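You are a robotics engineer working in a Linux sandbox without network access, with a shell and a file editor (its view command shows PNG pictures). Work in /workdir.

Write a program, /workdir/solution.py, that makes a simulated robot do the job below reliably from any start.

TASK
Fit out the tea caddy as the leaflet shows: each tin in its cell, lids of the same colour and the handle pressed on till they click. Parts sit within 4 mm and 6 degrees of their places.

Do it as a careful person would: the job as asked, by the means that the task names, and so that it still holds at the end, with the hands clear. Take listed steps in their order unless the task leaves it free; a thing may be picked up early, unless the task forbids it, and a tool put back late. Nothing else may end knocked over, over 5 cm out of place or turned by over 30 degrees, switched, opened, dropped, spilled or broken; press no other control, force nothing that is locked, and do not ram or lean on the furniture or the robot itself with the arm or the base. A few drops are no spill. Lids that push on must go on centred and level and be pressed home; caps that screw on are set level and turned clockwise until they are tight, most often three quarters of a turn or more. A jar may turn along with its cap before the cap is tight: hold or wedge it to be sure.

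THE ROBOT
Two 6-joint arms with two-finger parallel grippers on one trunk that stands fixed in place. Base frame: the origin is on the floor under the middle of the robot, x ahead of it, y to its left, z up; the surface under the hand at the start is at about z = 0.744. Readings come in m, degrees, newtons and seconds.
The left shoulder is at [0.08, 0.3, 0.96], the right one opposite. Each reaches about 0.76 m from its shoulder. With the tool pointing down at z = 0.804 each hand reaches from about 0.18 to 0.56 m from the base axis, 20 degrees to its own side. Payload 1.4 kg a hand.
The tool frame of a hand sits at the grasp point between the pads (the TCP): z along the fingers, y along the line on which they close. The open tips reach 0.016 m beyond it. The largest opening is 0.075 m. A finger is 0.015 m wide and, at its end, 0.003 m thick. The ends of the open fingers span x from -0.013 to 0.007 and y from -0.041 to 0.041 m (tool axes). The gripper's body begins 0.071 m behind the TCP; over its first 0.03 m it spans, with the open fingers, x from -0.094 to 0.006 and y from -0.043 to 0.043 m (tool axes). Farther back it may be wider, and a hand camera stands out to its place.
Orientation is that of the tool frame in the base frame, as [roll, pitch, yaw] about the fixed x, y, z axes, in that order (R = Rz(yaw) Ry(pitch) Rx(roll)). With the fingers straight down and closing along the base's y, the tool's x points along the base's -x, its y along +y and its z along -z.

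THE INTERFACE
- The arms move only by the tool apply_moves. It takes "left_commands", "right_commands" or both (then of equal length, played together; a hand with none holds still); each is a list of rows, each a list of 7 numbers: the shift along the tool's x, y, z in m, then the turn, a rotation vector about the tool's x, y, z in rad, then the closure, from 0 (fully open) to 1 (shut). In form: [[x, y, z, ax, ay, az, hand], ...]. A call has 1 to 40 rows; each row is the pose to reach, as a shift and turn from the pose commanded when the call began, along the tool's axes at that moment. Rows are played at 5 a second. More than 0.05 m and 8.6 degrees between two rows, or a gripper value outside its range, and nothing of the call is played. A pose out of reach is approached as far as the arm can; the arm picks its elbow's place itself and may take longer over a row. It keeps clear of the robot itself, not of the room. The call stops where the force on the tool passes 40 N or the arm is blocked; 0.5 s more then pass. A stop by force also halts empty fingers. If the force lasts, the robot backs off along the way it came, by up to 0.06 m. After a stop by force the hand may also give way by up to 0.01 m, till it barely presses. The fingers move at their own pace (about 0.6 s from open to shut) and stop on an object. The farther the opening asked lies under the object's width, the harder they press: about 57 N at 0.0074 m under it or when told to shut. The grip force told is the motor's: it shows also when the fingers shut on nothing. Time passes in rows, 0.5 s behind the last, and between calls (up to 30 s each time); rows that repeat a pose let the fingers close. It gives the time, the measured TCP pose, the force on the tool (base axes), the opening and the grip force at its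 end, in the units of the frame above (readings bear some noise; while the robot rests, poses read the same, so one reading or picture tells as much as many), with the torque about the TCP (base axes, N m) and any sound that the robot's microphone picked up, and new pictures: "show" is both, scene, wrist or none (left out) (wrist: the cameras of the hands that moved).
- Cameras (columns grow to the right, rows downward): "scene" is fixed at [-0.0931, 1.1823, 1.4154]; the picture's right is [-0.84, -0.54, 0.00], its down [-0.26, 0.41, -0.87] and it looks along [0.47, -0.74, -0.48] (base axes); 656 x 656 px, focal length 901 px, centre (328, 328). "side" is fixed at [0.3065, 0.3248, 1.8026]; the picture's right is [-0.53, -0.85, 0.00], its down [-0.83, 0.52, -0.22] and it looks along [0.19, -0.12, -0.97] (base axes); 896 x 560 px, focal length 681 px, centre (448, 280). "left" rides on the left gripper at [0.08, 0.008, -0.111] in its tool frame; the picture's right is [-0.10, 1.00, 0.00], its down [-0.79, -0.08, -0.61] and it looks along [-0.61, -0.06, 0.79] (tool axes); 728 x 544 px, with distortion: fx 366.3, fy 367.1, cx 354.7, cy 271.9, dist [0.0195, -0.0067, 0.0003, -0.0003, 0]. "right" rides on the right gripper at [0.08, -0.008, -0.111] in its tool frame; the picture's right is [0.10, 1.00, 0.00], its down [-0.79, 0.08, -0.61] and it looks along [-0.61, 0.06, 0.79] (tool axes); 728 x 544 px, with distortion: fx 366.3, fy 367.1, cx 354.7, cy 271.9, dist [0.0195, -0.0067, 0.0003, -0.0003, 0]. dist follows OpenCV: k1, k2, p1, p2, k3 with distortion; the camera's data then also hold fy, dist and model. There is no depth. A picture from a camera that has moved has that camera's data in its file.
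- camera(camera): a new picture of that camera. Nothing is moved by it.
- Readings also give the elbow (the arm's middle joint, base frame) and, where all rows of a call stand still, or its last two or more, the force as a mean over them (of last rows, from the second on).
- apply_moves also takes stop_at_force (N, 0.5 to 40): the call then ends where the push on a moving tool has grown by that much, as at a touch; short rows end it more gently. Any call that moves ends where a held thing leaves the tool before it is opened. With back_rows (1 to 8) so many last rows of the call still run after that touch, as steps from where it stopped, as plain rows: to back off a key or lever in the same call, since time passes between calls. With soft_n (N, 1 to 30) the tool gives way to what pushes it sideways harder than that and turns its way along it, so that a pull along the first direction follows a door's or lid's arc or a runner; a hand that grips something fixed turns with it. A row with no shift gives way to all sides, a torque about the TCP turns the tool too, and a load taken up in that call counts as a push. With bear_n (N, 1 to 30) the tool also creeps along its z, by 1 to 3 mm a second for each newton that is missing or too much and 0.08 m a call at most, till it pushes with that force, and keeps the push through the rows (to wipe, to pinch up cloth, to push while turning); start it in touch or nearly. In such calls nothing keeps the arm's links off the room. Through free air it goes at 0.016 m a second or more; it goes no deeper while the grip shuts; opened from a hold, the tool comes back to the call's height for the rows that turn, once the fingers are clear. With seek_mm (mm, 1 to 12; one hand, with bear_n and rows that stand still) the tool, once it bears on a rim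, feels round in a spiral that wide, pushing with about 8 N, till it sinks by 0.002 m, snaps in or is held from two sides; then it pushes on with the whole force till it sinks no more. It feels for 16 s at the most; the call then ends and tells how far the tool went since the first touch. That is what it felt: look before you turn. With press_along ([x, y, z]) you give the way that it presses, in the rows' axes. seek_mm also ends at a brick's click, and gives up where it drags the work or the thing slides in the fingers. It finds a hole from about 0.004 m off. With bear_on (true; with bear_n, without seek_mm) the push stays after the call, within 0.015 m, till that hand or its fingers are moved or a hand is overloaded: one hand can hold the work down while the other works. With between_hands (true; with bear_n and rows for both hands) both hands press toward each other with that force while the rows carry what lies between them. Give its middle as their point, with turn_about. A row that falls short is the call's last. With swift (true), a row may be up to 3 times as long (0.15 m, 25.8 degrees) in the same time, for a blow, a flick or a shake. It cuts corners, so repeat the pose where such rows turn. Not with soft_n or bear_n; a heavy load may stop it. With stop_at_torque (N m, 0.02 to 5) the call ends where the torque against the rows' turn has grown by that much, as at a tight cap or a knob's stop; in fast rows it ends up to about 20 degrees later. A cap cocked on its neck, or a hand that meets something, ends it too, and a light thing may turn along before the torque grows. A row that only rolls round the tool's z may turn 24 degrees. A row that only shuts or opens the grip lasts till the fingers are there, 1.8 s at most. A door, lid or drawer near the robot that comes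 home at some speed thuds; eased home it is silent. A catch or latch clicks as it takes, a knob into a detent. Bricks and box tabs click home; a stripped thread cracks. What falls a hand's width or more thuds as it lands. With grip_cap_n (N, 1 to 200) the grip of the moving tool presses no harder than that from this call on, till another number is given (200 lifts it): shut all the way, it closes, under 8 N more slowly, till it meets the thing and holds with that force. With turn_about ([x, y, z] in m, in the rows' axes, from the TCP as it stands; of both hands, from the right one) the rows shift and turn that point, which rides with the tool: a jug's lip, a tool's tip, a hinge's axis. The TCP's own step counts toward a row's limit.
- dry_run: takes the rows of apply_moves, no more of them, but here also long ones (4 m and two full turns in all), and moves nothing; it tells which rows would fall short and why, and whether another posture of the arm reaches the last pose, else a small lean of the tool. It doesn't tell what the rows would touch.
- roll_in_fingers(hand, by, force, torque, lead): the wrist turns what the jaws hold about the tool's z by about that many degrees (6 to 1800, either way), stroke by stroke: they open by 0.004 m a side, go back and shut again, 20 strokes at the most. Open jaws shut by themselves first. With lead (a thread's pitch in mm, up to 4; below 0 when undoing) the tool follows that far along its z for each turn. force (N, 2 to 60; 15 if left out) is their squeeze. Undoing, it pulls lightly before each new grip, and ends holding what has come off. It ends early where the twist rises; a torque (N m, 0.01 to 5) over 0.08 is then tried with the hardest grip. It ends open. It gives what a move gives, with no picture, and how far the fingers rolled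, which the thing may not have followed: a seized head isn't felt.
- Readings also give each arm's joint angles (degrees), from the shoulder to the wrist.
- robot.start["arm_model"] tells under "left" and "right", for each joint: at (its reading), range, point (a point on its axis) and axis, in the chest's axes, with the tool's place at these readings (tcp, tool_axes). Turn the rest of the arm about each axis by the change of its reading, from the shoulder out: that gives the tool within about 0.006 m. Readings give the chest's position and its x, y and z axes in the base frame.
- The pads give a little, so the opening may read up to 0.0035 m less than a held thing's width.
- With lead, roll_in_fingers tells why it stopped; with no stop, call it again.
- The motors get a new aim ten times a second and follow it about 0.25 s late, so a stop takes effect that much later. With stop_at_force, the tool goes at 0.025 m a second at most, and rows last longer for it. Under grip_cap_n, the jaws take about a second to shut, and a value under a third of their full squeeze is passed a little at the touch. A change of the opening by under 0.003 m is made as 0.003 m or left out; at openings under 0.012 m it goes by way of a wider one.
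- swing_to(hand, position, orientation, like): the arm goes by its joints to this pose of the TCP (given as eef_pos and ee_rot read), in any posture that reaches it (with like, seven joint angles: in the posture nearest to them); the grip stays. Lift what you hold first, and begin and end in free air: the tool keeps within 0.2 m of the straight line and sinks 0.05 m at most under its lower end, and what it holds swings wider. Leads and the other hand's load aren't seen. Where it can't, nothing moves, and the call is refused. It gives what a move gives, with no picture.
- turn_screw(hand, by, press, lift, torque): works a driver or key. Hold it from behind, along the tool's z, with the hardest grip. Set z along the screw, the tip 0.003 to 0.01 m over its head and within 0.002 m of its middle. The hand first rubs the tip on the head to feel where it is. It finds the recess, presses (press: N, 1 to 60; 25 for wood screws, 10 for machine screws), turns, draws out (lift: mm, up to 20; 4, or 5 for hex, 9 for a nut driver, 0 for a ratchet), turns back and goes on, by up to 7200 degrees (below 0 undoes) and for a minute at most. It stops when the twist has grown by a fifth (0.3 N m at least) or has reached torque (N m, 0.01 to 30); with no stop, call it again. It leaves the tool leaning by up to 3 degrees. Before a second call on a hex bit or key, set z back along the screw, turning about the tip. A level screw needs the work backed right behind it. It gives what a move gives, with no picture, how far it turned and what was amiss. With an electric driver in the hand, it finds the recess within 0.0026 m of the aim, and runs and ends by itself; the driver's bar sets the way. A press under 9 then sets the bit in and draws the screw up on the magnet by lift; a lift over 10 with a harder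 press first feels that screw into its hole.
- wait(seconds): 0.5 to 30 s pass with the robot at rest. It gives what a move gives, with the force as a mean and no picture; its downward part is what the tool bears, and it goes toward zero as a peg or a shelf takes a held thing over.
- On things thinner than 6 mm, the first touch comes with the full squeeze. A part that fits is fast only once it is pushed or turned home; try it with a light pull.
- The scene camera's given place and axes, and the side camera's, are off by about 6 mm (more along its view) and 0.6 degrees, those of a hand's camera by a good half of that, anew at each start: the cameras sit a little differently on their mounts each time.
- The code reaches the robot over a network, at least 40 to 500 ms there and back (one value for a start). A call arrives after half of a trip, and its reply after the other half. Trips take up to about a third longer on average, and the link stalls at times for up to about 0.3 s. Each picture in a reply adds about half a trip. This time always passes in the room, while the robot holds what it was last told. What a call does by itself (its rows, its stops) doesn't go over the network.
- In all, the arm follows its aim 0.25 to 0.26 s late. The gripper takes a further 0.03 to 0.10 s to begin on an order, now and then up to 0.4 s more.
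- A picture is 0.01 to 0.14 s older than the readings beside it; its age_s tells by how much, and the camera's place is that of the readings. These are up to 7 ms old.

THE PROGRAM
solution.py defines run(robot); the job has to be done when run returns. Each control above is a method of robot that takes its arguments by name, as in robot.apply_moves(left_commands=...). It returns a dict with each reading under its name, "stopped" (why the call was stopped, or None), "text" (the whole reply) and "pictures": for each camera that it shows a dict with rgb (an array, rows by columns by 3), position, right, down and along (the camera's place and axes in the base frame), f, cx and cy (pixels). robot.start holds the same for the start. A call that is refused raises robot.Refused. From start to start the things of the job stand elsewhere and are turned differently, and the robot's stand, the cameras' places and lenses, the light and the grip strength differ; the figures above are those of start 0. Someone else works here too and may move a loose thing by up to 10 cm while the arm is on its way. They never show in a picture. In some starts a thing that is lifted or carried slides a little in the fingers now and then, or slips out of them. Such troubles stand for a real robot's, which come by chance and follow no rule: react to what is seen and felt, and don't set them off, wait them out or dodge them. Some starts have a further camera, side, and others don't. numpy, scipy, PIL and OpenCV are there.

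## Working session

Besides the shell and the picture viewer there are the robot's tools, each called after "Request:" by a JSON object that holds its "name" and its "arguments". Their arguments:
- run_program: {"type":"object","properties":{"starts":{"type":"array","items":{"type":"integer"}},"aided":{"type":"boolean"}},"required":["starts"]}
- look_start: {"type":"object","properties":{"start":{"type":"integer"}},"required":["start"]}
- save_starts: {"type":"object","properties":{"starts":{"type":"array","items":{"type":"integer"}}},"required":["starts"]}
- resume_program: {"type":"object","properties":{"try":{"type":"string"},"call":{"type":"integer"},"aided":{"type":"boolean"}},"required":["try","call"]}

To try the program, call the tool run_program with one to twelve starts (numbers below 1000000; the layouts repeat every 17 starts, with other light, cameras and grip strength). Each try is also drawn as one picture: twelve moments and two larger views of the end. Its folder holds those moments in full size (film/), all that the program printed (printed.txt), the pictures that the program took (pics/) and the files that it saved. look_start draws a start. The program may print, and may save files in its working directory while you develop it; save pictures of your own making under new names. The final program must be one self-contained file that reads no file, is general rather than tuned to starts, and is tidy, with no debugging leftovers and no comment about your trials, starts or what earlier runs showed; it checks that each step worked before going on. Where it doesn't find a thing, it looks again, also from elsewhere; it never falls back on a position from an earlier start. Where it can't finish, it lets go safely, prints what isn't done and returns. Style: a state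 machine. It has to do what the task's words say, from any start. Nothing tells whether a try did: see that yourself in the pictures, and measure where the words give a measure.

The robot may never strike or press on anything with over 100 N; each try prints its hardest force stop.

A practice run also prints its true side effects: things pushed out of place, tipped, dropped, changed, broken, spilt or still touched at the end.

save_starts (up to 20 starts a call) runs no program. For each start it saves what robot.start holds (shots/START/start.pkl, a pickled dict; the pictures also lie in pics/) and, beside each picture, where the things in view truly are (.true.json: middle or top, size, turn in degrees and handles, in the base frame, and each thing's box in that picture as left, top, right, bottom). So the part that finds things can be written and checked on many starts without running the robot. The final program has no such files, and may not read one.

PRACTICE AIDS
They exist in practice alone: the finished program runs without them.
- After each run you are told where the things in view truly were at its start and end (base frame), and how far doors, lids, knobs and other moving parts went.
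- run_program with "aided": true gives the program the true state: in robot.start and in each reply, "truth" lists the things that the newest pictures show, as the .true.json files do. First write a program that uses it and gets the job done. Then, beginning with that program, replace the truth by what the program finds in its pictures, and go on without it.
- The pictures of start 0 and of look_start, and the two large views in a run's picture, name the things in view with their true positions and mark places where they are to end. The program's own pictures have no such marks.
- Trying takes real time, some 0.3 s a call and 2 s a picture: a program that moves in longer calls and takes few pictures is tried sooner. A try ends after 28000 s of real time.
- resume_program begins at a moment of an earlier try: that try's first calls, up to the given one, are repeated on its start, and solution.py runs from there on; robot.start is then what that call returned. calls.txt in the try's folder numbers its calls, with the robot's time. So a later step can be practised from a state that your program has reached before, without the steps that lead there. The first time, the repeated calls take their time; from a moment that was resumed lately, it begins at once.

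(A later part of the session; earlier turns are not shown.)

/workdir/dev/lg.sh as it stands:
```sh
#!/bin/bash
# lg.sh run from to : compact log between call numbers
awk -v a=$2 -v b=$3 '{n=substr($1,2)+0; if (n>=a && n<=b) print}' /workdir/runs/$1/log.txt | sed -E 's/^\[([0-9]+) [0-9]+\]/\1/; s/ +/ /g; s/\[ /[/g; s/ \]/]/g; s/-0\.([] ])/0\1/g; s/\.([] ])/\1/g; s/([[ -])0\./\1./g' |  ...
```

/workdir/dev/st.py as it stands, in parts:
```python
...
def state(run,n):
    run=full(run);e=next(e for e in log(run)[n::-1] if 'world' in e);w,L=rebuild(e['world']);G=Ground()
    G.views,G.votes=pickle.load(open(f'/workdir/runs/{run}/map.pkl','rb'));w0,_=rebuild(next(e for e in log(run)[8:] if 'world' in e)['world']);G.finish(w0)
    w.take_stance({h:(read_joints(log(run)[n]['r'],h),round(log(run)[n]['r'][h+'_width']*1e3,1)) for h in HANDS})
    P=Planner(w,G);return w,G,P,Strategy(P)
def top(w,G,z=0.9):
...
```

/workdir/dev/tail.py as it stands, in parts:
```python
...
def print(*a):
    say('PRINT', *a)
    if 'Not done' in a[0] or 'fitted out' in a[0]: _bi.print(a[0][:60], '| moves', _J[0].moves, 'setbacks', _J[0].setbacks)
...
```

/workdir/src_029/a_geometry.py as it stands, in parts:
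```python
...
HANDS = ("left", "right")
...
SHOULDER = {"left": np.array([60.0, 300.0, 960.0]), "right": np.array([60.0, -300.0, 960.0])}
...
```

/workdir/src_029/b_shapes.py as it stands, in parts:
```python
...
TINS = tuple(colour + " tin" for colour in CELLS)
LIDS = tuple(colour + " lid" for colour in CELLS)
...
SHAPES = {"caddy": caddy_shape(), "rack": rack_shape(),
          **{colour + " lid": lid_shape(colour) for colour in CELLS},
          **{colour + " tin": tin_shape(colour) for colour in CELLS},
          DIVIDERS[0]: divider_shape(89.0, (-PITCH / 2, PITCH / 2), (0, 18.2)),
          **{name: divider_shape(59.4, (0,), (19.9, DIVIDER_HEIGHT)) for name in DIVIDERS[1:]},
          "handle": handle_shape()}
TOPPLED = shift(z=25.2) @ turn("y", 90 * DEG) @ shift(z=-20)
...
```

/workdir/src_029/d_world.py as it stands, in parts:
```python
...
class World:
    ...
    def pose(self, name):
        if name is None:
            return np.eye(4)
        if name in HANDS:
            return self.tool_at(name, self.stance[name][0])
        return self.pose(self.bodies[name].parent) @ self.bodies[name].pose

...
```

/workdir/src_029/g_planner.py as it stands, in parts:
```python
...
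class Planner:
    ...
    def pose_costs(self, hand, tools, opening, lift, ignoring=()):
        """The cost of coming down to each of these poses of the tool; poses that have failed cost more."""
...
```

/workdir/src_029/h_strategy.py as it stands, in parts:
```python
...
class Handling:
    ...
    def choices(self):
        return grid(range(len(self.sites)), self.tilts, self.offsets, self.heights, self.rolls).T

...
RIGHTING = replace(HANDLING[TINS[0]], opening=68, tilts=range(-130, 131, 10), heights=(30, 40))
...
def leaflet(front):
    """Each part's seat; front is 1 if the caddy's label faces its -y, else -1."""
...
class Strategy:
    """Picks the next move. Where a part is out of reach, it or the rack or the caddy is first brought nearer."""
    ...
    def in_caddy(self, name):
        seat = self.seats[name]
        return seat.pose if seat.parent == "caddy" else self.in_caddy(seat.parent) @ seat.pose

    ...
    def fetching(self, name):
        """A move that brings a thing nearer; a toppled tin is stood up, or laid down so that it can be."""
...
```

```bash
cd /workdir && export OMP_NUM_THREADS=1 && cat > /tmp/t.py <<'E'
import sys; sys.path.insert(0,'/workdir/dev')
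from st import *
np.set_printoptions(precision=2,suppress=True)
w,G,P,S=state('29_101',225)
cv2.imwrite('/workdir/v/a.png',top(w,G))
n='purple tin'
print(w.pose(n)); print(w.pose('caddy'))
for hand in HANDS:
    c=P.pose_costs(hand,w.pose(n)@RIGHTING.takes,RIGHTING.opening,RIGHTING.lift)
    c2=P.pose_costs(hand,w.pose(n)@RIGHTING.takes,RIGHTING.opening,RIGHTING.lift,list(SHAPES))
    print(hand,np.isfinite(c).sum(),np.isfinite(c2).sum())
E
python /tmp/t.py; dev/lg.sh 029_start101 212 226 200
```

```text
[[  1.     0.     0.   595.34]
 [  0.     1.     0.    67.56]
 [  0.     0.     1.   733.99]
 [  0.     0.     0.     1.  ]]
[[  0.05  -1.     0.   512.76]
 [  1.     0.05   0.     8.53]
 [  0.     0.     1.   733.99]
 [  0.     0.     0.     1.  ]]
left 26 85
right 0 36
212 look lr ca ra reT 10 [-2.3 -.5 .1] lean [-.2 -.1]
212 == MOVE purple tin left -> caddy cost 2.9 tilt 56 from [715 120] to [545 66]
212 REACH
215 look l puT 1 
215 GRIP
216 settle 1 2 [.3 .5 1.2 0 -.2 .1]
217 go [-.3 .8 -2.7 0 .2 .1] 
218 settle 1 1.50 [-.2 .8 .9 0 0 .1]
219 fingers 46 49.20 19.30
219 LIFT
220 go [6.1 0 8.5 0 -.7 0] 
220 CARRY
221 REPLY stopped in row 12 (left hand): the held thing left the tool; the commanded pose is now the measured one ['stopped in row 12 (left hand): the held thing left the tool; the commanded pose is n
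222 PRINT CARRY: stopped in row 12 (left hand): the held thing left the tool; the commanded pose is now the measured one
222 RECOVER
222 RETRIEVE
223 fingers 55 55.10 .10
225 look lrs ca ra puT 14 
225 == MOVE orange tin right -> caddy cost 2.3 tilt 50 from [660 -14] to [542 7]
225 REACH
```

View /workdir/v/a.png

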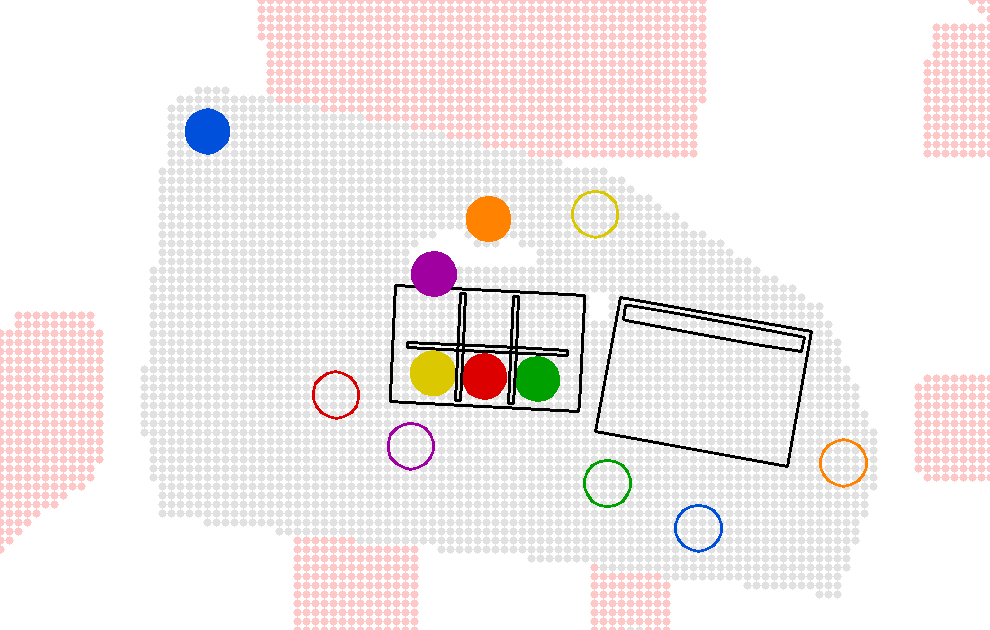

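```bash
cd /workdir && export OMP_NUM_THREADS=1 && cat > /tmp/t.py <<'E'
import sys; sys.path.insert(0,'/workdir/dev')
from st import *
np.set_printoptions(precision=2,suppress=True)
w,G,P,S=state('29_101',286)
cv2.imwrite('/workdir/v/a.png',top(w,G))
n='purple tin'
print(w.pose(n)); print(w.pose('caddy'))
for hand in HANDS:
    c=P.pose_costs(hand,w.pose(n)@RIGHTING.takes,RIGHTING.opening,RIGHTING.lift)
    c2=P.pose_costs(hand,w.pose(n)@RIGHTING.takes,RIGHTING.opening,RIGHTING.lift,list(SHAPES))
    print(hand,np.isfinite(c).sum(),np.isfinite(c2).sum())
    print(RIGHTING.choices[:,np.isfinite(c2).any(0)].T)
print(TOPPLED)
E
python /tmp/t.py
```

```text
[[ -0.     0.98  -0.2  618.38]
 [ -0.    -0.2   -0.98  79.91]
 [ -1.     0.     0.   759.46]
 [  0.     0.     0.     1.  ]]
[[  0.05  -1.     0.   513.36]
 [  1.     0.05   0.     8.51]
 [  0.     0.     1.   734.26]
 [  0.     0.     0.     1.  ]]
left 0 8
[[  0. -90.   0.  30.   0.]
 [  0. -90.   0.  40.   0.]
 [  0.  90.   0.  30.   0.]
 [  0.  90.   0.  40.   0.]
 [  0. 120.   0.  30.   0.]
 [  0. 120.   0.  40.   0.]
 [  0. 130.   0.  30.   0.]
 [  0. 130.   0.  40.   0.]]
right 0 7
[[  0. -60.   0.  40.   0.]
 [  0. -50.   0.  30.   0.]
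 [  0. -50.   0.  40.   0.]
 [  0. -40.   0.  30.   0.]
 [  0. -40.   0.  40.   0.]]
[[  0.    0.    1.  -20. ]
 [  0.    1.    0.    0. ]
 [ -1.    0.    0.   25.2]
 [  0.    0.    0.    1. ]]
```

View /workdir/v/a.png

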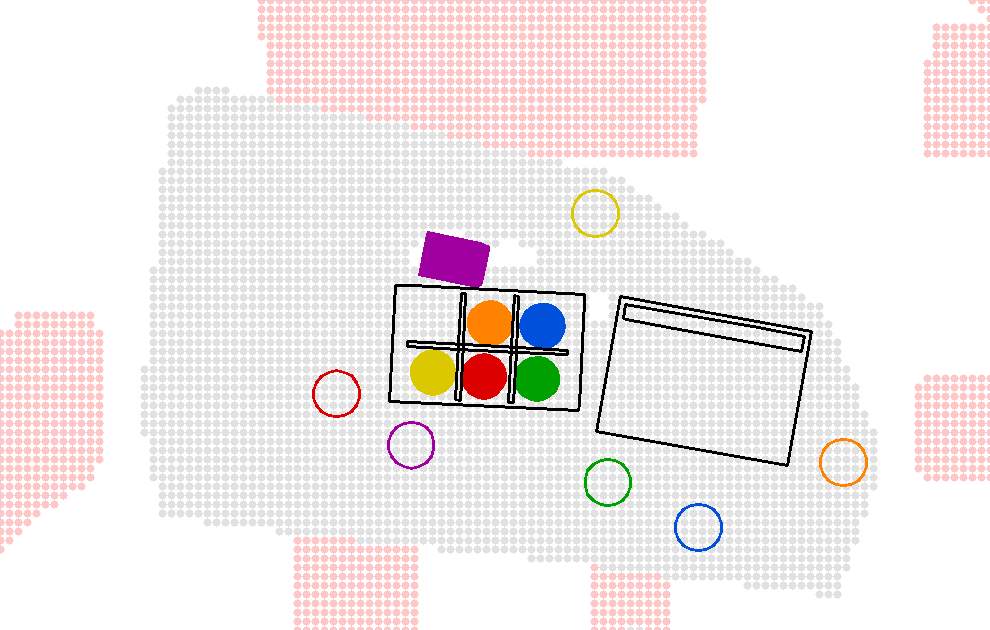

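```bash
cd /workdir && export OMP_NUM_THREADS=1 && cat > /tmp/t.py <<'E'
import sys; sys.path.insert(0,'/workdir/dev')
from st import *
np.set_printoptions(precision=0,suppress=True)
ims=[]
for r in ('29_100','29_103'):
    w,G,P,S=state(r,8)
    ims.append(top(w,G,0.6))
    for n in (*TINS,*LIDS):
        p=w.pose(n)[:3,3]; d=min(norm((p-SHOULDER[h])[:2]) for h in HANDS)
        if d>600: print(r,n,p,round(d))
cv2.imwrite('/workdir/v/a.png',np.hstack(ims))
print(SHOULDER)
E
python /tmp/t.py; ls runs | tr '\n' ' ' | cut -c1-3000; sed -n 1,200p src/b_shapes.py | grep -n -A60 "^FLOOR\|^RIM\|^TIN" | head -90
```

```text
29_100 green tin [819. -41. 737.] 802
29_100 red tin [644.  -6. 737.] 654
29_100 yellow tin [694.  63. 737.] 676
29_103 green tin [1025.  154.  734.] 976
29_103 red tin [700. 397. 734.] 647
29_103 yellow tin [810. 156. 734.] 764
29_103 orange tin [900. 263. 734.] 841
29_103 purple tin [752. -65. 734.] 731
29_103 purple lid [695. 263. 734.] 636
{'left': array([ 60., 300., 960.]), 'right': array([  60., -300.,  960.])}
002_start0 003_start13 003_start7 003_start9 004_start0 004_start12 004_start4 004_start9 005_start0 005_start11 005_start14 005_start15 005_start2 005_start9 006_start2 006_start4 007_start2 007_start4 008_start18 008_start20 008_start22 008_start23 008_start27 008_start29 008_start33 008_start9 013_start27 013_start29 013_start9 014_start0 014_start22 015_start15 015_start22 015_start23 015_start27 015_start29 015_start33 015_start9 016_start23 016_start29 017_start0 017_start29 017_start33 017_start4 017_start7 017_start8 018_start0 018_start14 018_start2 018_start29 018_start33 018_start4 018_start7 018_start8 019_start10 019_start13 019_start14 019_start15 019_start2 019_start23 019_start29 019_start30 019_start33 019_start5 019_start6 019_start7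 020_start10 021_start29 022_start30 023_start30 024_start0 024_start1 024_start10 024_start11 024_start14 024_start15 024_start3 024_start4 024_start8 024_start9 025_start0 025_start1 025_start10 025_start14 025_start15 025_start22 025_start28 025_start3 025_start4 025_start70 025_start8 025_start9 026_start0 027_start0 028_start10 028_start12 028_start13 028_start16 028_start22 028_start27 028_start36 028_start42 028_start43 028_start6 028_start69 028_start70 029_start100 029_start101 029_start102 029_start103 029_start104 029_start105 029_start106 029_start107 029_start108 029_start109 029_start110 029_start111 
89:RIM, FLOOR, PITCH = 44.0, 6.0, 59.2
90-RACK_TOP, RACK_FLOOR = 17.8, 5.0
91-DIVIDER_HEIGHT, TIN_HEIGHT, LID_HEIGHT, GRIP_HEIGHT = 38.0, 71.1, 14.0, 101.2
92-
93-
94-def caddy_shape():
95-    length, width, inner_length, inner_width, groove, depth = 105.0, 64.5, 86.4, 56.9, 3.15, 3.5
96-    solids = [box(length, width, (0, FLOOR))]
97-    lines = wires(box(length, width, (0, RIM))) + wires(box(inner_length, inner_width, (FLOOR, FLOOR)))
98-    for side in SIDES:
99-        solids += [box(length, (side * inner_width, side * width), (0, RIM)),
100-                   box((side * inner_length, side * length), width, (0, RIM))]
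101-        lines += wires(box((side * 96.0, side * 101.4), 8.8, (RIM, RIM)))
102-        along = [-inner_length, *(x * PITCH / 2 + dx * groove for x, dx in product(SIDES, SIDES)), inner_length]
103-        across = [-inner_width, -groove, groove, inner_width]
104-        for stops, inward in (([(x, side * inner_width, RIM) for x in along], (0, side * depth, 0)),
105-                              ([(side * inner_length, y, RIM) for y in across], (side * depth, 0, 0))):
106-            stops = np.array(stops)
107-            lines += [*stops.reshape(-1, 2, 3), *(stops[1:-1] + inward).reshape(-1, 2, 3)]
108-            lines += [(stop, (*stop[:2], FLOOR)) for stop in stops[1:-1]]
109-    return Shape(solids, lines, paint={"wood": grid(range(-96, 97, 32), range(-60, 61, 30), [RIM])})
110-
111-
112-def rack_shape():
113-    plate = box(108.1, (-95.9, 56.2), (0, RACK_TOP))
114-    paint = {"wood": grid(range(-54, 55, 18), (-80, -40, 0), [RACK_FLOOR + DIVIDER_HEIGHT]),
115-             "dark": np.vstack([grid((-100, -80, 80, 100), range(-88, -20, 20), [RACK_TOP]),
116-                                grid(range(-60, 61, 30), [-90], [RACK_TOP])])}
117-    return Shape([plate], wires(plate) + wires(box(102, (31.3, 49.2), (RACK_TOP, RACK_TOP))), paint=paint)
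118-
119-
120-def divider_shape(length, notches, web):
121-    """A board with notches at the given places; the web is the span of height that they leave."""
122-    stops = [-length, *(x + side * 3.1 for x, side in product(notches, SIDES)), length]
123-    spans = [web if k % 2 else (0, DIVIDER_HEIGHT) for k in range(len(stops) - 1)]
124-    lower, upper = ([(x, span[k]) for *ends, span in zip(stops, stops[1:], spans) for x in ends] for k in (0, 1))
125-    outline = [corner for corner in lower + upper[::-1] if (lower + upper).count(corner) == 1]
126-    lines = [((x0, y, z0), (x1, y, z1))
127-             for (x0, z0), (x1, z1) in zip(outline, outline[1:] + outline[:1]) for y in (-2.5, 2.5)]
128-    return Shape([box(ends, 2.5, span) for *ends, span in zip(stops, stops[1:], spans)],
129-                 lines + [((x, -2.5, z), (x, 2.5, z)) for x, z in outline],
130-                 paint={"wood": grid(np.linspace(4 - length, length - 4, 6), (-2.5, 2.5), (4, 19, 34))})
131-
132-
133-def handle_shape():
134-    legs = [box((side * 96.7, side * 100.7), 8, (0, GRIP_HEIGHT + 2)) for side in SIDES]
135-    bar, grip = (box(x, y, (GRIP_HEIGHT - z, GRIP_HEIGHT + z)) for x, y, z in ((100.7, 8, 2), (49.3, 8.9, 6.4)))
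136-    return Shape([*legs, bar, grip], [line for solid in (*legs, bar, grip) for line in wires(solid)],
137-                 paint={"brown": np.vstack([grid(range(-44, 45, 11), (-8.9, 8.9), [GRIP_HEIGHT]),
138-                                            grid(range(-44, 45, 11), [0], [GRIP_HEIGHT + 6.4])])})
139-
140-
141-def tin_shape(colour):
142-    body = drum((25.2, 0), (25.2, 60.5), (23.6, 61.6))
143-    neck = drum((23.6, 61.6), (23.6, 68), (22, TIN_HEIGHT))
144-    return Shape([body, neck], rings=[(25.2, 1), (25.2, 40.3), (25.2, 58.6), (23.6, 61.6), (21.75, TIN_HEIGHT)],
145-                 flanks=[(25.2, 1, 58)], paint={colour: drum((25.2, 6), (25.2, 20), (25.2, 34))})
146-
147-
148-def lid_shape(colour):
149-    return Shape([drum((25.7, 0), (25.7, 12.7), (24.3, LID_HEIGHT))], rings=[(25.5, 0), (25.6, 12.7)],
--
189:TINS = tuple(colour + " tin" for colour in CELLS)
190-LIDS = tuple(colour + " lid" for colour in CELLS)
191-RACKED = dict(zip((*DIVIDERS, "handle"), (0, -40, -80, 40)))
192-SHAPES = {"caddy": caddy_shape(), "rack": rack_shape(),
193-          **{colour + " lid": lid_shape(colour) for colour in CELLS},
194-          **{colour + " tin": tin_shape(colour) for colour in CELLS},
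195-          DIVIDERS[0]: divider_shape(89.0, (-PITCH / 2, PITCH / 2), (0, 18.2)),
196-          **{name: divider_shape(59.4, (0,), (19.9, DIVIDER_HEIGHT)) for name in DIVIDERS[1:]},
197-          "handle": handle_shape()}
198-TOPPLED = shift(z=25.2) @ turn("y", 90 * DEG) @ shift(z=-20)
199-LABEL = grid(range(-12, 13, 3), [-66], range(13, 32, 3))
```

View /workdir/v/a.png

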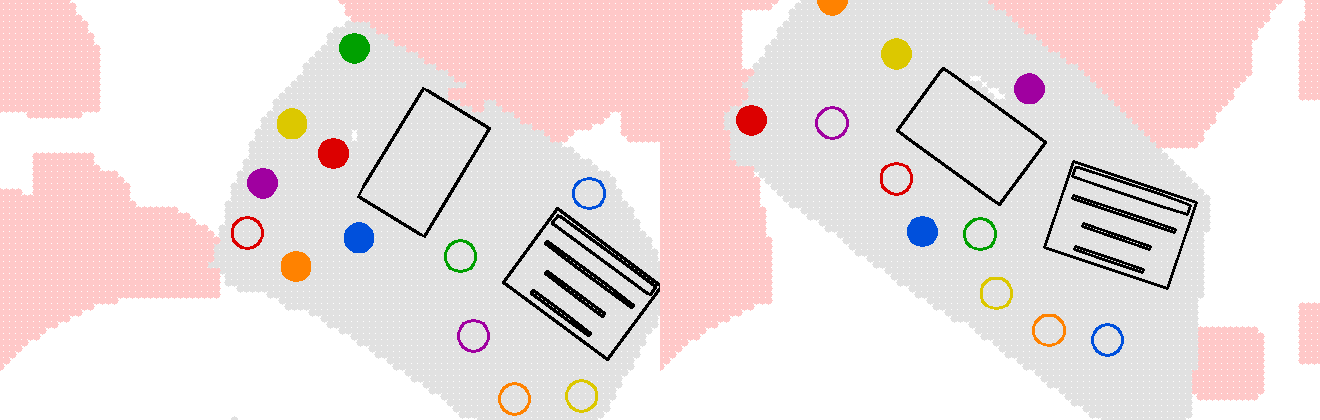

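```bash
cd /workdir && export OMP_NUM_THREADS=1 && ls shots | sort -n | tr '\n' ' '; ls shots/11 shots/11/pics; cat dev/var.py | head -30
```

```text
0 1 2 3 4 5 6 7 8 9 10 11 12 13 14 15 16 17 18 19 20 21 22 23 24 25 26 27 28 29 30 31 32 33 34 35 36 37 38 39 40 41 42 43 44 45 46 47 48 49 50 51 52 53 54 55 56 57 58 59 60 61 62 63 64 65 66 67 68 69 70 71 72 73 74 75 76 77 78 79 80 81 82 83 84 85 86 87 88 89 90 91 92 93 94 95 96 shots/11:
pics
start.pkl

shots/11/pics:
000_left.json
000_left.png
000_left.true.json
000_right.json
000_right.png
000_right.true.json
000_scene.json
000_scene.png
000_scene.true.json
000_side.json
000_side.png
000_side.true.json
import sys; sys.path.insert(0,'/workdir/dev')
import util,numpy as np,os,collections
V=collections.defaultdict(list)
for i in sorted(int(x) for x in os.listdir('/workdir/shots')):
    th=util.things(i);d={t['name']:np.array(t['centre'][:2])*1e3 for t in th}
    far=max(min(np.hypot(*(p-(60,s*300))) for s in (-1,1)) for n,p in d.items() if ' tin' in n and 'lid' not in n)
    farl=max(min(np.hypot(*(p-(60,s*300))) for s in (-1,1)) for n,p in d.items() if 'lid' in n)
    near=min(p[0] for p in d.values())
    for v in V[i%17]:
        if np.abs(v[0]-d['tea caddy']).max()<6: v[1].append(i);break
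    else: V[i%17].append((d['tea caddy'],[i],far,farl,near))
for k in V: print(k,' | '.join('%s T%d L%d x%d'%(','.join(map(str,v[1])),*v[2:]) for v in V[k]))
```

```bash
cd /workdir && export OMP_NUM_THREADS=1 && python dev/var.py
```

```text
0 0,17,34,51,68,85 T618 L439 x339
1 1 T739 L464 x286 | 18 T867 L521 x205 | 35 T974 L636 x334 | 52,86 T962 L616 x286 | 69 T716 L445 x229
2 2,19,87 T604 L589 x378 | 36,53 T544 L532 x293 | 70 T632 L637 x396
3 3,20,37,54,71,88 T610 L454 x377
4 4,21,38,55,72,89 T500 L568 x237
5 5,39,56,73,90 T753 L562 x363 | 22 T590 L451 x219
6 6,40,74 T613 L725 x357 | 23,57,91 T563 L675 x307
7 7,24,41,58,75,92 T598 L653 x366
8 8,25,59 T676 L439 x335 | 42,76,93 T630 L401 x285
9 9,26,60,77,94 T648 L496 x362 | 43 T598 L457 x312
10 10,44,61,78,95 T700 L746 x337 | 27 T658 L679 x276
11 11,45,62 T767 L537 x158 | 28,79,96 T697 L611 x306
12 12,46,80 T641 L483 x327 | 29,63 T547 L391 x229
13 13,81 T561 L695 x280 | 30,47,64 T622 L743 x336
14 14,31,48,65,82 T678 L659 x378
15 15,32,66,83 T567 L615 x207 | 49 T801 L534 x236
16 16,33,50,67,84 T698 L634 x317
```

View /workdir/shots/11/pics/000_scene.png

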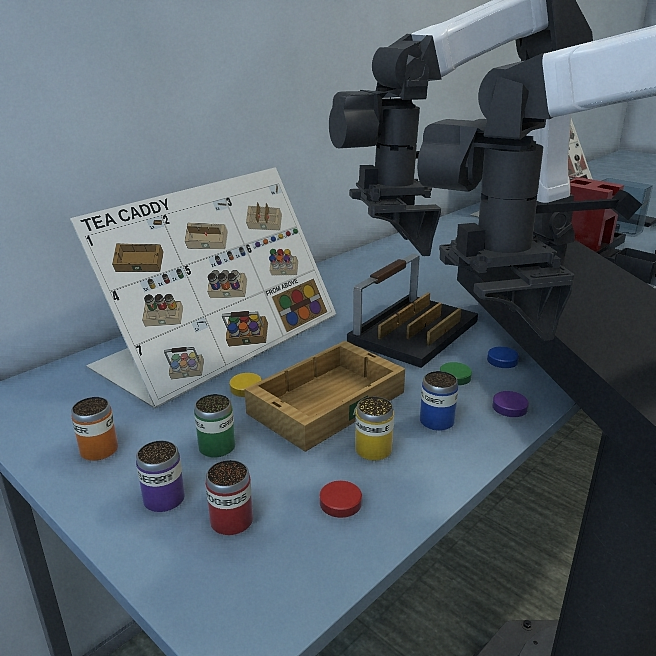

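```bash
cd /workdir && export OMP_NUM_THREADS=1 && cat > /tmp/t.py <<'E'
import sys,time; sys.path.insert(0,'/workdir/dev')
from st import *
np.set_printoptions(precision=1,suppress=True)
w,G,P,S=state('29_101',281)
n='purple tin'
S.seats=leaflet(1)
if norm((w.pose('caddy')@S.in_caddy('yellow tin')-w.pose('yellow tin'))[:3,3])>20: S.seats=leaflet(-1)
S.todo=[n,*LIDS,'handle']
print({k:w.bodies[k].parent for k in TINS})
ob=Strategy.best_move
def bm(self,name,seats,handling=None,ignoring=()):
    m=ob(self,name,seats,handling,ignoring); print('best_move',name,len(seats),[x[:2]+x.split()[-1][0] for x in ignoring],m and (m.hand,round(m.cost,1),m.seat.pose[:2,3])); return m
Strategy.best_move=bm
oa=Strategy.arrangements
def ar(self,*a):
    print('arrangements')
    for g in oa(self,*a):
        print('  goal',{k:v[:2,3] for k,v in g.items()}); yield g
Strategy.arrangements=ar
t=time.time();print(S.fetching(n),time.time()-t)
E
python /tmp/t.py
```

```text
{'green tin': 'caddy', 'red tin': 'caddy', 'yellow tin': 'caddy', 'blue tin': 'left', 'orange tin': 'caddy', 'purple tin': 'table'}
best_move purple tin 20 [] None
best_move purple tin 20 ['grl', 'rel', 'yel', 'pul', 'orl', 'bll', 'rar', 'hah', 'cac'] None
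best_move purple tin 2 [] None
best_move purple tin 2 ['grl', 'rel', 'yel', 'pul', 'orl', 'bll', 'rar', 'hah', 'cac'] None
None 0.4587883949279785
```

```bash
cd /workdir && cat src/d_world.py
```

```text
# ---------------------------------------------------------------- what is where

def spread(x=0.0, y=0.0, z=0.0, roll=0.0, pitch=0.0, yaw=0.0):
    """The covariance for standard deviations in millimetres and degrees."""
    return np.diag(np.array([x, y, z, roll * DEG, pitch * DEG, yaw * DEG]) ** 2)


def level(pose, covariance):
    """A covariance that is given in level axes, in those of a body with this pose."""
    axes = adjoint(inv(pose) @ shift(*pose[:3, 3]))
    return axes @ covariance @ axes.T


JOINT_OFFSET, OFFSET_DOUBT = np.array([[0, 0.26, 0, 0, 0, 0], [0.5, 0.35, 0.3, 2.5, 2, 2]]) * DEG
JOINT_SAG, SAG_DOUBT = np.array([[0, 0.35, -0.1, 2.26, 0, 0], [0.6, 0.25, 0.2, 0.45, 0, 0]]) * DEG
BACKLASH, PLAY_DOUBT = np.array([[0.18, 0.05, 0.02, 0.05, 0.08, 0.07], [0.09, 0.05, 0.05, 0.09, 0.13, 0.07]]) * DEG
BASE_PITCH, BASE_DOUBT = -0.66 * DEG, spread(3, 3, 2.5, 0.25, 0.35)
BASE_PER_WRIST_OFFSET = 245.0
MODEL_ERROR = spread(0.12, 0.12, 0.12, 0.08, 0.08, 0.08)


@dataclass
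class Body:
    parent: str
    pose: np.ndarray
    shape: Shape


@dataclass
class Match:
    """A shape fitted to a picture: its pose before the camera and how firmly the picture tells that."""
    score: float = 0.0
    share: float = 0.0
    extent: float = 0.0
    surprise: float = 0.0
    pose: np.ndarray = None
    information: np.ndarray = None
    pull: np.ndarray = None


class World:
    """A Kalman filter over the arms' errors, the cameras' mounts and the poses of the things."""

    def __init__(self, stance):
        self.bodies, self.spans, self.values, self.covariance = {}, {}, {}, np.zeros((0, 0))
        self.stance = dict(stance)
        self.slack = {hand: np.zeros(6) for hand in HANDS}
        for hand in HANDS:
            for name, value, doubt in (("offset", JOINT_OFFSET, OFFSET_DOUBT), ("sag", JOINT_SAG, SAG_DOUBT),
                                       ("play", np.zeros(6), PLAY_DOUBT)):
                self.values[f"{hand} {name}"] = value.copy()
                self.forget(f"{hand} {name}", np.diag(doubt ** 2))
            self.put(hand + " base", None, shift(*SHOULDER[hand]) @ turn("y", BASE_PITCH), BASE_DOUBT)
            self.put(hand + " gripper", hand, np.eye(4), spread(), gripper_shape(stance[hand][1]))
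            coupling = np.eye(len(self.covariance))
            coupling[self.spans[hand + " base"].start, self.spans[hand + " offset"].start + 3] = BASE_PER_WRIST_OFFSET
            self.covariance = coupling @ self.covariance @ coupling.T

    def copy(self):
        return deepcopy(self, {id(body.shape): body.shape for body in self.bodies.values()})

    def forget(self, name, covariance):
        if name not in self.spans:
            self.spans[name] = slice(len(self.covariance), len(self.covariance) + 6)
            self.covariance = np.pad(self.covariance, (0, 6))
        span = self.spans[name]
        self.covariance[span] = self.covariance[:, span] = 0
        self.covariance[span, span] = covariance

    def loosen(self, name, covariance):
        self.covariance[self.spans[name], self.spans[name]] += covariance

    def put(self, name, parent, pose, covariance, shape=None):
        known = self.bodies.get(name)
        self.bodies[name] = Body(parent, pose, shape or (known and known.shape))
        self.forget(name, covariance)

    def attach(self, name, parent):
        """Lets a body ride with another one from now on."""
        pose, slopes = self.relation(parent, name)
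        change = np.eye(len(self.covariance))
        change[self.spans[name]] = slopes
        self.covariance = change @ self.covariance @ change.T
        self.bodies[name].parent, self.bodies[name].pose = parent, pose

    def riders(self, parent):
        return [name for name, body in self.bodies.items() if body.parent == parent and name in SHAPES]

    def take_stance(self, stance):
        """Follows the arms to their joint angles and openings; a joint's play is drawn anew as it turns."""
        for hand, (joints, opening) in stance.items():
            span = self.spans[hand + " play"]
            change = joints - self.stance[hand][0]
            stretch = self.levers(hand, np.array([joints, self.stance[hand][0]]))[:, 0]
            kept = np.exp(-np.abs(change) / (2 * DEG) - SWING * np.ptp(stretch))
            self.slack[hand] = np.clip(self.slack[hand] - change, -BACKLASH, BACKLASH)
            self.values[hand + " play"] *= kept
            self.covariance[span] *= kept[:, None]
            self.covariance[:, span] *= kept
            self.loosen(hand + " play", np.diag((PLAY_DOUBT * (1 + 2 * SWING * stretch[0])) ** 2 * (1 - kept ** 2)))
            if opening != self.stance[hand][1]:
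                self.bodies[hand + " gripper"].shape = gripper_shape(opening)
        self.stance = dict(stance)

    @staticmethod
    def levers(hand, joints):
        """What each joint's error grows with: the hand's leverage or, for the first, the stretch of the arm."""
        swing, *poses, tool = links(hand, joints)
        weight = (tool @ shift(-44, 0, -100))[..., :2, 3]
        return np.stack([np.maximum(-joints[..., 2] / DEG - 35, 0) / 30,
                         *(((weight - pose[..., :2, 3]) * swing[..., :2, 0]).sum(-1) / 400 for pose in poses)], -1)

    def joint_error(self, hand, joints):
        """What the true joint angles have beyond their readings."""
        offset, play, sag = (self.values[f"{hand} {name}"] for name in ("offset", "play", "sag"))
        return offset + play + self.slack[hand] + sag * self.levers(hand, joints)

    def base_error(self, hand):
        return self.bodies[hand + " base"].pose @ shift(*-SHOULDER[hand])

    def tool_at(self, hand, joints):
        """Where the tool truly is at these readings."""
        return self.base_error(hand) @ forward(hand, joints + self.joint_error(hand, joints))

    def joints_for(self, hand, tool):
        """The readings at which the tool truly has this pose."""
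        true = inverse(hand, inv(self.base_error(hand)) @ tool)
        return true - self.joint_error(hand, true - self.joint_error(hand, true))

    def locate(self, name):
        """A body's pose, and its motion in its own axes for a change of each unknown."""
        slopes = np.zeros((6, len(self.covariance)))
        if name is None:
            return np.eye(4), slopes
        if name in HANDS:
            joints = self.stance[name][0]
            true = joints + self.joint_error(name, joints)
            slopes[:, self.spans[name + " offset"]] = slopes[:, self.spans[name + " play"]] = arm = jacobian(name, true)
            slopes[:, self.spans[name + " sag"]] = arm * self.levers(name, joints)
            slopes[:, self.spans[name + " base"]] = adjoint(inv(forward(name, true)) @ shift(*SHOULDER[name]))
            return self.tool_at(name, joints), slopes
        body = self.bodies[name]
        parent, slopes = self.locate(body.parent)
        slopes = adjoint(inv(body.pose)) @ slopes
        slopes[:, self.spans[name]] += np.eye(6)
        return parent @ body.pose, slopes

    def pose(self, name):
        if name is None:
            return np.eye(4)
        if name in HANDS:
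            return self.tool_at(name, self.stance[name][0])
        return self.pose(self.bodies[name].parent) @ self.bodies[name].pose

    def relation(self, frame, name):
        (origin, origin_slopes), (pose, slopes) = self.locate(frame), self.locate(name)
        relative = inv(origin) @ pose
        return relative, slopes - adjoint(inv(relative)) @ origin_slopes

    def doubt(self, frame, name):
        slopes = self.relation(frame, name)[1]
        return slopes @ self.covariance @ slopes.T

    def clearance(self, points, names, limit):
        """The distance, up to a limit, from each point to the nearest of these bodies."""
        gaps, limit = np.zeros(points.shape[:-1]) + limit, np.reshape(limit, (-1, 1))
        for name in names:
            shape, pose = self.bodies[name].shape, self.pose(name)
            corners = carry(pose, box(*zip(shape.low, shape.high)))
            near = ((points > corners.min(0) - limit) & (points < corners.max(0) + limit)).all(-1)
            if near.any():
                gaps[near] = np.minimum(gaps[near], shape.distance(carry(inv(pose), points[near])))
        return gaps

    def in_sight(self, picture, points, ignoring=None):
        """Which points lie in the picture with no body or arm before them."""
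        camera = self.pose(picture.camera)
        eye, seen = camera[:3, 3], picture.shows(carry(inv(camera), points))
        sight, distance = unit(points - eye), norm(points - eye, axis=1, keepdims=True)
        for hand in HANDS:
            if self.bodies[picture.camera].parent != hand:
                centres, radii = spheres(hand, self.stance[hand][0], ARM_SPHERES)
                nearest = eye + np.clip(sight @ (centres - eye).T, 0, distance)[..., None] * sight[:, None]
                seen &= (norm(nearest - centres, axis=2) > radii).all(1)
        for name, body in self.bodies.items():
            if body.shape and name != ignoring and seen.any():
                pose = self.pose(name)
                middle = carry(pose, [body.shape.middle])[0] - eye
                near = seen & (middle @ middle - (sight @ middle) ** 2 < (body.shape.radius + 2) ** 2)
                if near.any():
                    local = carry(inv(pose), np.vstack([eye, points[near]]))
                    seen[near] = ~body.shape.hides(local[1:], local[0], 1.0 if "gripper" in name else 0.3)
        return seen

    def visible_edges(self, picture, name, motion):
        """The edges in sight if the body had moved so, and their share of those that face the camera."""
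        shape, pose = self.bodies[name].shape, self.pose(name) @ to_pose(motion)
        eye = (inv(pose) @ self.pose(picture.camera))[:3, 3]
        edges = shape.edges(eye)
        edges = edges[~shape.hides(edges[:, :3], eye, -0.3)]
        seen = self.in_sight(picture, carry(pose, edges[:, :3]), name)
        return edges[seen], seen.sum() / max(len(seen), 1)

    def match(self, picture, name, slack=0):
        """Fits a body to a picture within what is known of its pose, widened by the slack."""
        pose, covariance = self.relation(picture.camera, name)[0], self.doubt(picture.camera, name) + MODEL_ERROR + slack
        edges, share = self.visible_edges(picture, name, np.zeros(6))
        if len(edges) < 12:
            return Match(share=share)
        matches = [self.refine(picture, name, pose, covariance, motion)
                   for motion in likely_motions(picture, pose, covariance, edges)]
        return max(matches, key=lambda match: match.score - 0.002 * match.surprise)

    def refine(self, picture, name, pose, covariance, motion):
        edges, share = self.visible_edges(picture, name, motion)
        if len(edges) < 12:
            return Match(share=share)
        prior, nudges = inv(covariance), np.vstack([np.zeros(6), np.diag([1e-2] * 3 + [1e-4] * 3)])
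        for reach in (5, 3, 2, 1.5):
            pixels, normals, scale = picture.trace(pose @ to_pose(motion), edges)
            distance, contrast = picture.nearest_edges(pixels, normals, reach)
            length = np.minimum(scale * EDGE_SPACING / 5, 1)
            moved = picture.project(carry(pose @ to_pose(motion) @ to_pose(nudges), edges[:, :3]))
            slopes = ((moved[1:] - moved[0]) * normals).sum(-1).T / np.diag(nudges[1:])
            misfit = distance
            for _ in range(4):
                weights = length * np.clip((contrast - 5) / 25, 0, 1) / (1 + (2 * misfit / reach) ** 2) ** 2 / 0.6 ** 2
                information = slopes.T @ (slopes * weights[:, None])
                step = solve(information + prior, slopes.T @ (weights * distance) - prior @ motion)
                misfit = distance - slopes @ step
            motion = to_vector(to_pose(motion) @ to_pose(step))
        support = picture.support((pixels + distance[:, None] * normals)[None], normals[None], 0)[0]
        agreement = np.minimum(2.5 * support, 1) / (1 + misfit ** 4)
        score = (agreement * length).sum() / (length.sum() + 2)
        return Match(score, share, length.sum(), motion @ prior @ motion, pose @ to_pose(motion), information,
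                     slopes.T @ (weights * misfit))

    def absorb(self, picture, name, match, blur=0):
        """Takes in a match, but not what it tells of motions within the blur."""
        total = np.zeros(len(self.covariance))
        for _ in range(3):
            pose, slopes = self.relation(picture.camera, name)
            motion = to_vector(inv(pose) @ match.pose)
            shared = self.covariance @ slopes.T
            gain = shared @ inv(np.eye(6) + match.information @ (slopes @ shared + MODEL_ERROR + blur))
            change = gain @ (match.information @ (motion + slopes @ total) + match.pull) - total
            total += change
            for key, value in self.values.items():
                value += change[self.spans[key]]
            for key, body in self.bodies.items():
                body.pose = body.pose @ to_pose(change[self.spans[key]])
            if norm(motion[:3]) < 2:
                break
        self.covariance -= gain @ match.information @ shared.T
        self.covariance = (self.covariance + self.covariance.T) / 2


def likely_motions(picture, pose, covariance, edges):
    """A coarse-to-fine search for the motions that bring a body's edges onto the picture's."""
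    edges = edges[::1 + len(edges) // 130]
    root, prior = np.linalg.cholesky(covariance), inv(covariance)
    pixels = picture.project(carry(pose @ to_pose(np.vstack([np.zeros(6), root.T])), edges[:, :3]))
    blur = np.sqrt(np.median(((pixels[1:] - pixels[0]) ** 2).sum((0, 2))))
    best, width = np.zeros((1, 6)), 1.3
    if blur < 1.5:
        return best
    top = int(np.clip(np.log2(blur / 1.5), 0, 3))
    for level in (top, *range(top, -1, -1)):
        motions = np.vstack([best, np.resize(best, (300, 6)) + width * RANDOM.normal(size=(300, 6)) @ root.T])
        pixels, normals, _ = picture.trace(pose @ to_pose(motions), edges)
        scores = picture.support(pixels, normals, level).mean(1) - 0.002 * (motions @ prior * motions).sum(1)
        kept = []
        while len(kept) < 8 and np.isfinite(scores.max()):
            kept.append(scores.argmax())
            scores[np.abs(pixels[:, ::8] - pixels[kept[-1], ::8]).mean((1, 2)) < 0.7 * 2 ** level] = -np.inf
        best, width = motions[kept], min(0.6, 1.5 * 2 ** level / blur)
    return np.vstack([best[:2], np.zeros(6)])
```

```bash
cd /workdir && cat src/e_lookout.py
```

```text
# ---------------------------------------------------------------- finding things

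MOUNT_DOUBT, FIXED_CAMERA_DOUBT = spread(2.5, 2.5, 3, 0.35, 0.35, 0.35), spread(6, 6, 10, 0.6, 0.6, 0.6)
TABLE_HEIGHT, TABLE_DOUBT = 742.0, spread(z=8)
SLOT_PLAY, SEATED = spread(0.7, 0.4, 0.1, 1.2, 0.05, 0.3), spread(0, 0, 0.3, 0.3, 0.3, 0.3)
NUDGE, SLIP = spread(4, 4, yaw=2.5), spread(4, 0.2, 4, 0.5, 6, 0.5)
END_ON = adjoint(shift(z=TIN_HEIGHT)) @ spread(pitch=20) @ adjoint(shift(z=TIN_HEIGHT)).T
ON_TABLE = ("caddy", "rack", *LIDS, *TINS)


def painted(picture, shape, poses, up=(0, 0, 1)):
    """For poses before the camera: which paint spots face it, have their colour, and have that colour around them."""
    tests = []
    for colour, spots in shape.paint.items():
        facing = shape.distance(spots + 4 * unit(inv(poses)[..., None, :3, 3] - spots)) > 1.9
        around = spots + 25 * unit((spots - shape.spots.mean(0)) * (1 - np.abs(up)))
        tests.append([facing, *(picture.has_colour(colour, picture.project(carry(poses, points)))
                                for points in (spots, around))])
    return np.concatenate(tests, -1)


class Lookout:
    """Keeps the world in step with the pictures, and finds the things that are new or have moved."""

    def __init__(self, world):
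        self.world = world
        self.sightings = dict.fromkeys(SHAPES, 0)
        self.label_votes = 0.0
        world.put("table", None, shift(z=TABLE_HEIGHT), TABLE_DOUBT)

    def study(self, picture, wanted=()):
        """Takes in a picture and returns the things seen in it, but for those in the hands."""
        world = self.world
        self.calibrate(picture)
        seen, doubted = self.confirm(picture, [name for name in SHAPES if name in world.bodies
                                               and world.bodies[name].parent not in HANDS])
        if len(doubted) > max(2, len(seen)) and picture.hand:
            world.loosen(picture.hand + " offset", np.diag((0.4 * OFFSET_DOUBT) ** 2))
        more, doubted = self.confirm(picture, doubted)
        seen += more
        for name in SHAPES:
            if picture.hand and doubted.get(name, 1) < 0.45:
                self.sightings[name] = 0
            loose = name in ON_TABLE and (name not in world.bodies or world.bodies[name].parent == "table")
            if loose and name not in seen and (name in doubted or name in wanted or not self.sightings[name]):
                seen += [name] * self.search(picture, name, name in wanted)
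        if "caddy" in seen:
            self.read_label(picture)
        return seen

    def calibrate(self, picture):
        world, hand = self.world, picture.hand
        if picture.camera not in world.bodies:
            if hand:
                mount = inv(forward(hand, world.stance[hand][0])) @ picture.told_pose
                world.put(picture.camera, hand, mount, MOUNT_DOUBT)
            else:
                world.put(picture.camera, None, picture.told_pose, FIXED_CAMERA_DOUBT)
        if hand:
            match = world.match(picture, hand + " gripper")
            if match.score > 0.65 and match.surprise < 30:
                world.absorb(picture, hand + " gripper", match)

    def paint(self, picture, name, match, trust):
        """The share of the paint in sight that has its colour; with little in sight, the trust counts."""
        facing, coloured, _ = painted(picture, SHAPES[name], match.pose)
        spots = carry(self.world.pose(picture.camera) @ match.pose, SHAPES[name].spots)
        facing &= self.world.in_sight(picture, spots, name) & (SHAPES[name].distance(SHAPES[name].spots) < 1)
        return ((facing & coloured).sum() + 4 * trust) / (facing.sum() + 4)

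    def confirm(self, picture, names):
        """The things seen where expected, and the scores of those that fit badly although in plain view.

        A plate that is seen edge-on tells little of its pose, and a tin that is seen end-on nothing of its lean.
        """
        world, seen, doubted = self.world, [], {}
        for name in names:
            body, match, moved = world.bodies[name], world.match(picture, name), False
            held, edge_on = body.parent in HANDS, name in RACKED and body.parent == picture.hand
            end_on = held and name in TINS and norm(world.relation(name, picture.camera)[0][:2, 3]) < 40
            mishap = SLIP * (not edge_on) if held else level(body.pose, NUDGE) * (body.parent == "table")
            if mishap.any() and (match.share > 0.4 or match.extent > 60) and (match.score < 0.55 or match.surprise > 25):
                wider = world.match(picture, name, mishap)
                gain = wider.score - match.score - 0.005 * (wider.surprise - match.surprise)
                if gain > 0.1 and wider.score > (0.55 if held else 0.65):
                    match, moved = wider, True
            plausible = match.score and match.surprise < 30 and (held or self.paint(picture, name, match, 1) > 0.35)
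            enough = 0.45 if (held or lean(body.pose) > 1) and match.share > 0.6 else 0.58
            if plausible and match.score > enough and (match.share > 0.25 or match.extent > 35):
                if moved:
                    world.loosen(name, mishap)
                    for hand in {picture.hand, body.parent} & set(HANDS):
                        world.loosen(hand + " play", np.diag((3 * PLAY_DOUBT) ** 2))
                world.absorb(picture, name, match, 4 * SLIP * edge_on + END_ON * end_on)
                self.sightings[name] += 1
                seen.append(name)
            elif match.share > 0.6:
                doubted[name] = match.score * plausible
        return seen, doubted

    def candidates(self, picture, name, rest):
        """Free places on the table at which the picture has the colours of the thing, if it rests so."""
        shape, camera = SHAPES[name], self.world.relation("table", picture.camera)[0]
        colour, spots = next(iter(shape.paint.items()))
        pixels = grid(*(range(0, size, 3) for size in picture.size))
        pixels = pixels[picture.has_colour(colour, pixels)]
        if len(pixels) < 8:
            return []
        rays = rotate(camera, picture.rays(RANDOM.permutation(pixels)[:400]))
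        rays = rays[rays[:, 2] < -0.1]
        places = camera[:3, 3] + rays * (carry(rest, spots)[:, 2].mean() - camera[2, 3]) / rays[:, 2:]
        others = [other for other in self.world.riders("table") if other != name and self.sightings[other] > 1]
        places = places[self.world.clearance(carry(self.world.pose("table"), places * (1, 1, 0) + (0, 0, 3)), others, 9) > 5]
        turning = 0 if shape.rings and not lean(rest) else 1 / shape.radius
        places[:, 2] = RANDOM.uniform(-np.pi, np.pi, len(places)) * shape.radius
        for width in shape.radius * np.array([0.3, 0.15, 0.08, 0.04, 0]):
            if not len(places):
                return []
            poses = shift(*places[:, :2].T) @ turn("z", places[:, 2] * turning) @ rest
            facing, coloured, around = painted(picture, shape, inv(camera) @ poses, rest[2, :3])
            scores, kept = (facing & coloured).sum(1) / (facing.sum(1) + 2) - 0.7 * around.mean(1), []
            while len(kept) < 4 and scores.max() > (0.15 if width else 0.4):
                kept.append(scores.argmax())
                scores[norm((places - places[kept[-1]]) * (1, 1, turning > 0), axis=1) < shape.radius] = 0
            places = np.repeat(places[kept], 50, 0)
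            places += width * RANDOM.normal(size=places.shape) * (np.arange(len(places)) % 50 > 0)[:, None]
        return list(poses[kept])

    def try_pose(self, picture, name, pose):
        """How well a thing and what it bears fit the picture near a pose on the table, that pose made good, and the match."""
        trial = self.world.copy()
        self.place(trial, name, pose, spread(5, 5, yaw=10 if lean(pose) > 0.1 else 4 * (not SHAPES[name].rings)))
        match = trial.match(picture, name)
        if not match.score or match.share < 0.55 and match.extent < 90 or self.paint(picture, name, match, 0) < 0.55:
            return 0, pose, match
        trial.absorb(picture, name, match)
        riders = [trial.match(picture, part) for part in trial.riders(name) if match.score > 0.6]
        score = np.mean([match.score, *(rider.score + 0.08 for rider in riders if rider.share > 0.4)])
        return min(score, match.score), trial.bodies[name].pose, match

    def search(self, picture, name, fallen):
        poses = self.candidates(picture, name, np.eye(4))
        if name == "caddy" and name in self.world.bodies:
            poses = [pose @ turn("z", np.pi * (pose[:3, 0] @ self.world.pose(name)[:3, 0] < 0)) for pose in poses]
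        if fallen and name in TINS:
            poses += [pose @ inv(TOPPLED) @ turn("z", yaw * DEG) @ TOPPLED
                      for pose in self.candidates(picture, name, TOPPLED) for yaw in range(0, 360, 90)]
        for keep in (2, 1):
            fits = sorted((self.try_pose(picture, name, pose) for pose in poses), key=lambda fit: -fit[0])
            poses = [pose for score, pose, _ in fits[:keep] if score > 0.4]
        if not poses or fits[0][0] < (0.52 if lean(poses[0]) > 0.1 else 0.66):
            return False
        self.place(self.world, name, poses[0], spread(60, 60, yaw=30 * (lean(poses[0]) > 0.1 or not SHAPES[name].rings)))
        self.world.absorb(picture, name, fits[0][2])
        self.sightings[name] = 1
        return True

    @staticmethod
    def place(world, name, pose, covariance):
        world.put(name, "table", pose, level(pose, covariance), SHAPES[name])
        for part, slot in RACKED.items():
            if name == "rack" and part not in world.bodies:
                world.put(part, name, shift(0, slot, RACK_FLOOR), SLOT_PLAY, SHAPES[part])

    def read_label(self, picture):
        """Votes on whether the leaf label is on the wall that is taken for the caddy's front."""
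        for side in SIDES:
            spots = LABEL * (1, side, 1)
            if self.world.in_sight(picture, carry(self.world.pose("caddy"), spots)).all():
                pixels = picture.project(carry(self.world.relation(picture.camera, "caddy")[0], spots))
                if np.linalg.svd(pixels - pixels.mean(0))[1][1] > 10:
                    self.label_votes += side * (0.6 - picture.has_colour("wood", pixels).mean())


class Ground:
    """A map that tells bare table from its edge and from things that aren't part of the job."""
    STEP, CORNER, SIZE = 10, np.array([0, -900]), (110, 180)

    def __init__(self):
        self.cells = self.CORNER + self.STEP * grid(*map(range, self.SIZE))
        self.views, self.votes = np.zeros((2, len(self.cells)))
        self.reaches, self.heights = np.zeros((2, *self.SIZE))

    def study(self, world, picture):
        points = carry(world.pose("table"), np.c_[self.cells, np.ones(len(self.cells))])
        gap = world.clearance(points, [name for name in ON_TABLE if name in world.bodies], 80)
        seen = world.in_sight(picture, points)
        known = seen & (gap > 15) & (gap < 60)
        if known.sum() > 100:
            pixels = picture.project(carry(inv(world.pose(picture.camera)), points))
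            red, green, blue = np.log(picture.read(cv2.blur(picture.rgb, (3, 3)), pixels[None])[0] + 3.0).T
            blueness, redness, brightness = (v - np.median(v[known]) for v in (blue - green, red - green, green))
            bare = (blueness > -0.09) & (blueness < 0.2) & (np.abs(redness) < 0.15) & (brightness > -0.6)
            self.views += seen | (gap < 10)
            self.votes += (seen & bare) | (gap < 10)

    def finish(self, world):
        """Draws the maps. The work area is the bare table among the things; what else there is may rise steeply from it."""
        corners = [carry(world.pose(name), SHAPES[name].solids[0]) for name in ON_TABLE if name in world.bodies]
        planes = ConvexHull(np.vstack([*corners, *SHOULDER.values()])[:, :2]).equations
        among = (self.cells @ planes[:, :2].T + planes[:, 2] < 20).all(1).reshape(self.SIZE)
        far = np.all([norm(self.cells - SHOULDER[hand][:2], axis=1) > 380 for hand in HANDS], 0).reshape(self.SIZE)
        bare = ((self.votes > 0.35 * self.views) & (self.votes > 1)).reshape(self.SIZE)
        bare = cv2.medianBlur(bare.astype(np.uint8), 3)
        taken = (bare == 0) & (np.maximum.accumulate(bare) & (self.views > 1).reshape(self.SIZE) | far & ~among)
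        taken = cv2.morphologyEx(taken, cv2.MORPH_OPEN, np.ones((3, 3)))
        self.reaches, beyond = (self.STEP * cv2.distanceTransform(area, cv2.DIST_L2, 3)
                                for area in (bare & among, 1 - (bare & among)))
        self.heights = cv2.dilate(taken, np.ones((7, 7))) * np.minimum(40 * taken + 1.6 * beyond, 270)

    def at(self, image, points):
        cell = np.clip(np.round((points[..., :2] - self.CORNER) / self.STEP), 0, np.subtract(self.SIZE, 1))
        return image[tuple(np.moveaxis(cell.astype(int), -1, 0))]

    def room(self, points):
        """How far the bare table reaches around each point."""
        return self.at(self.reaches, points)

    def clutter(self, points):
        """The likely height of whatever else stands at each point."""
        return self.at(self.heights, points)
```

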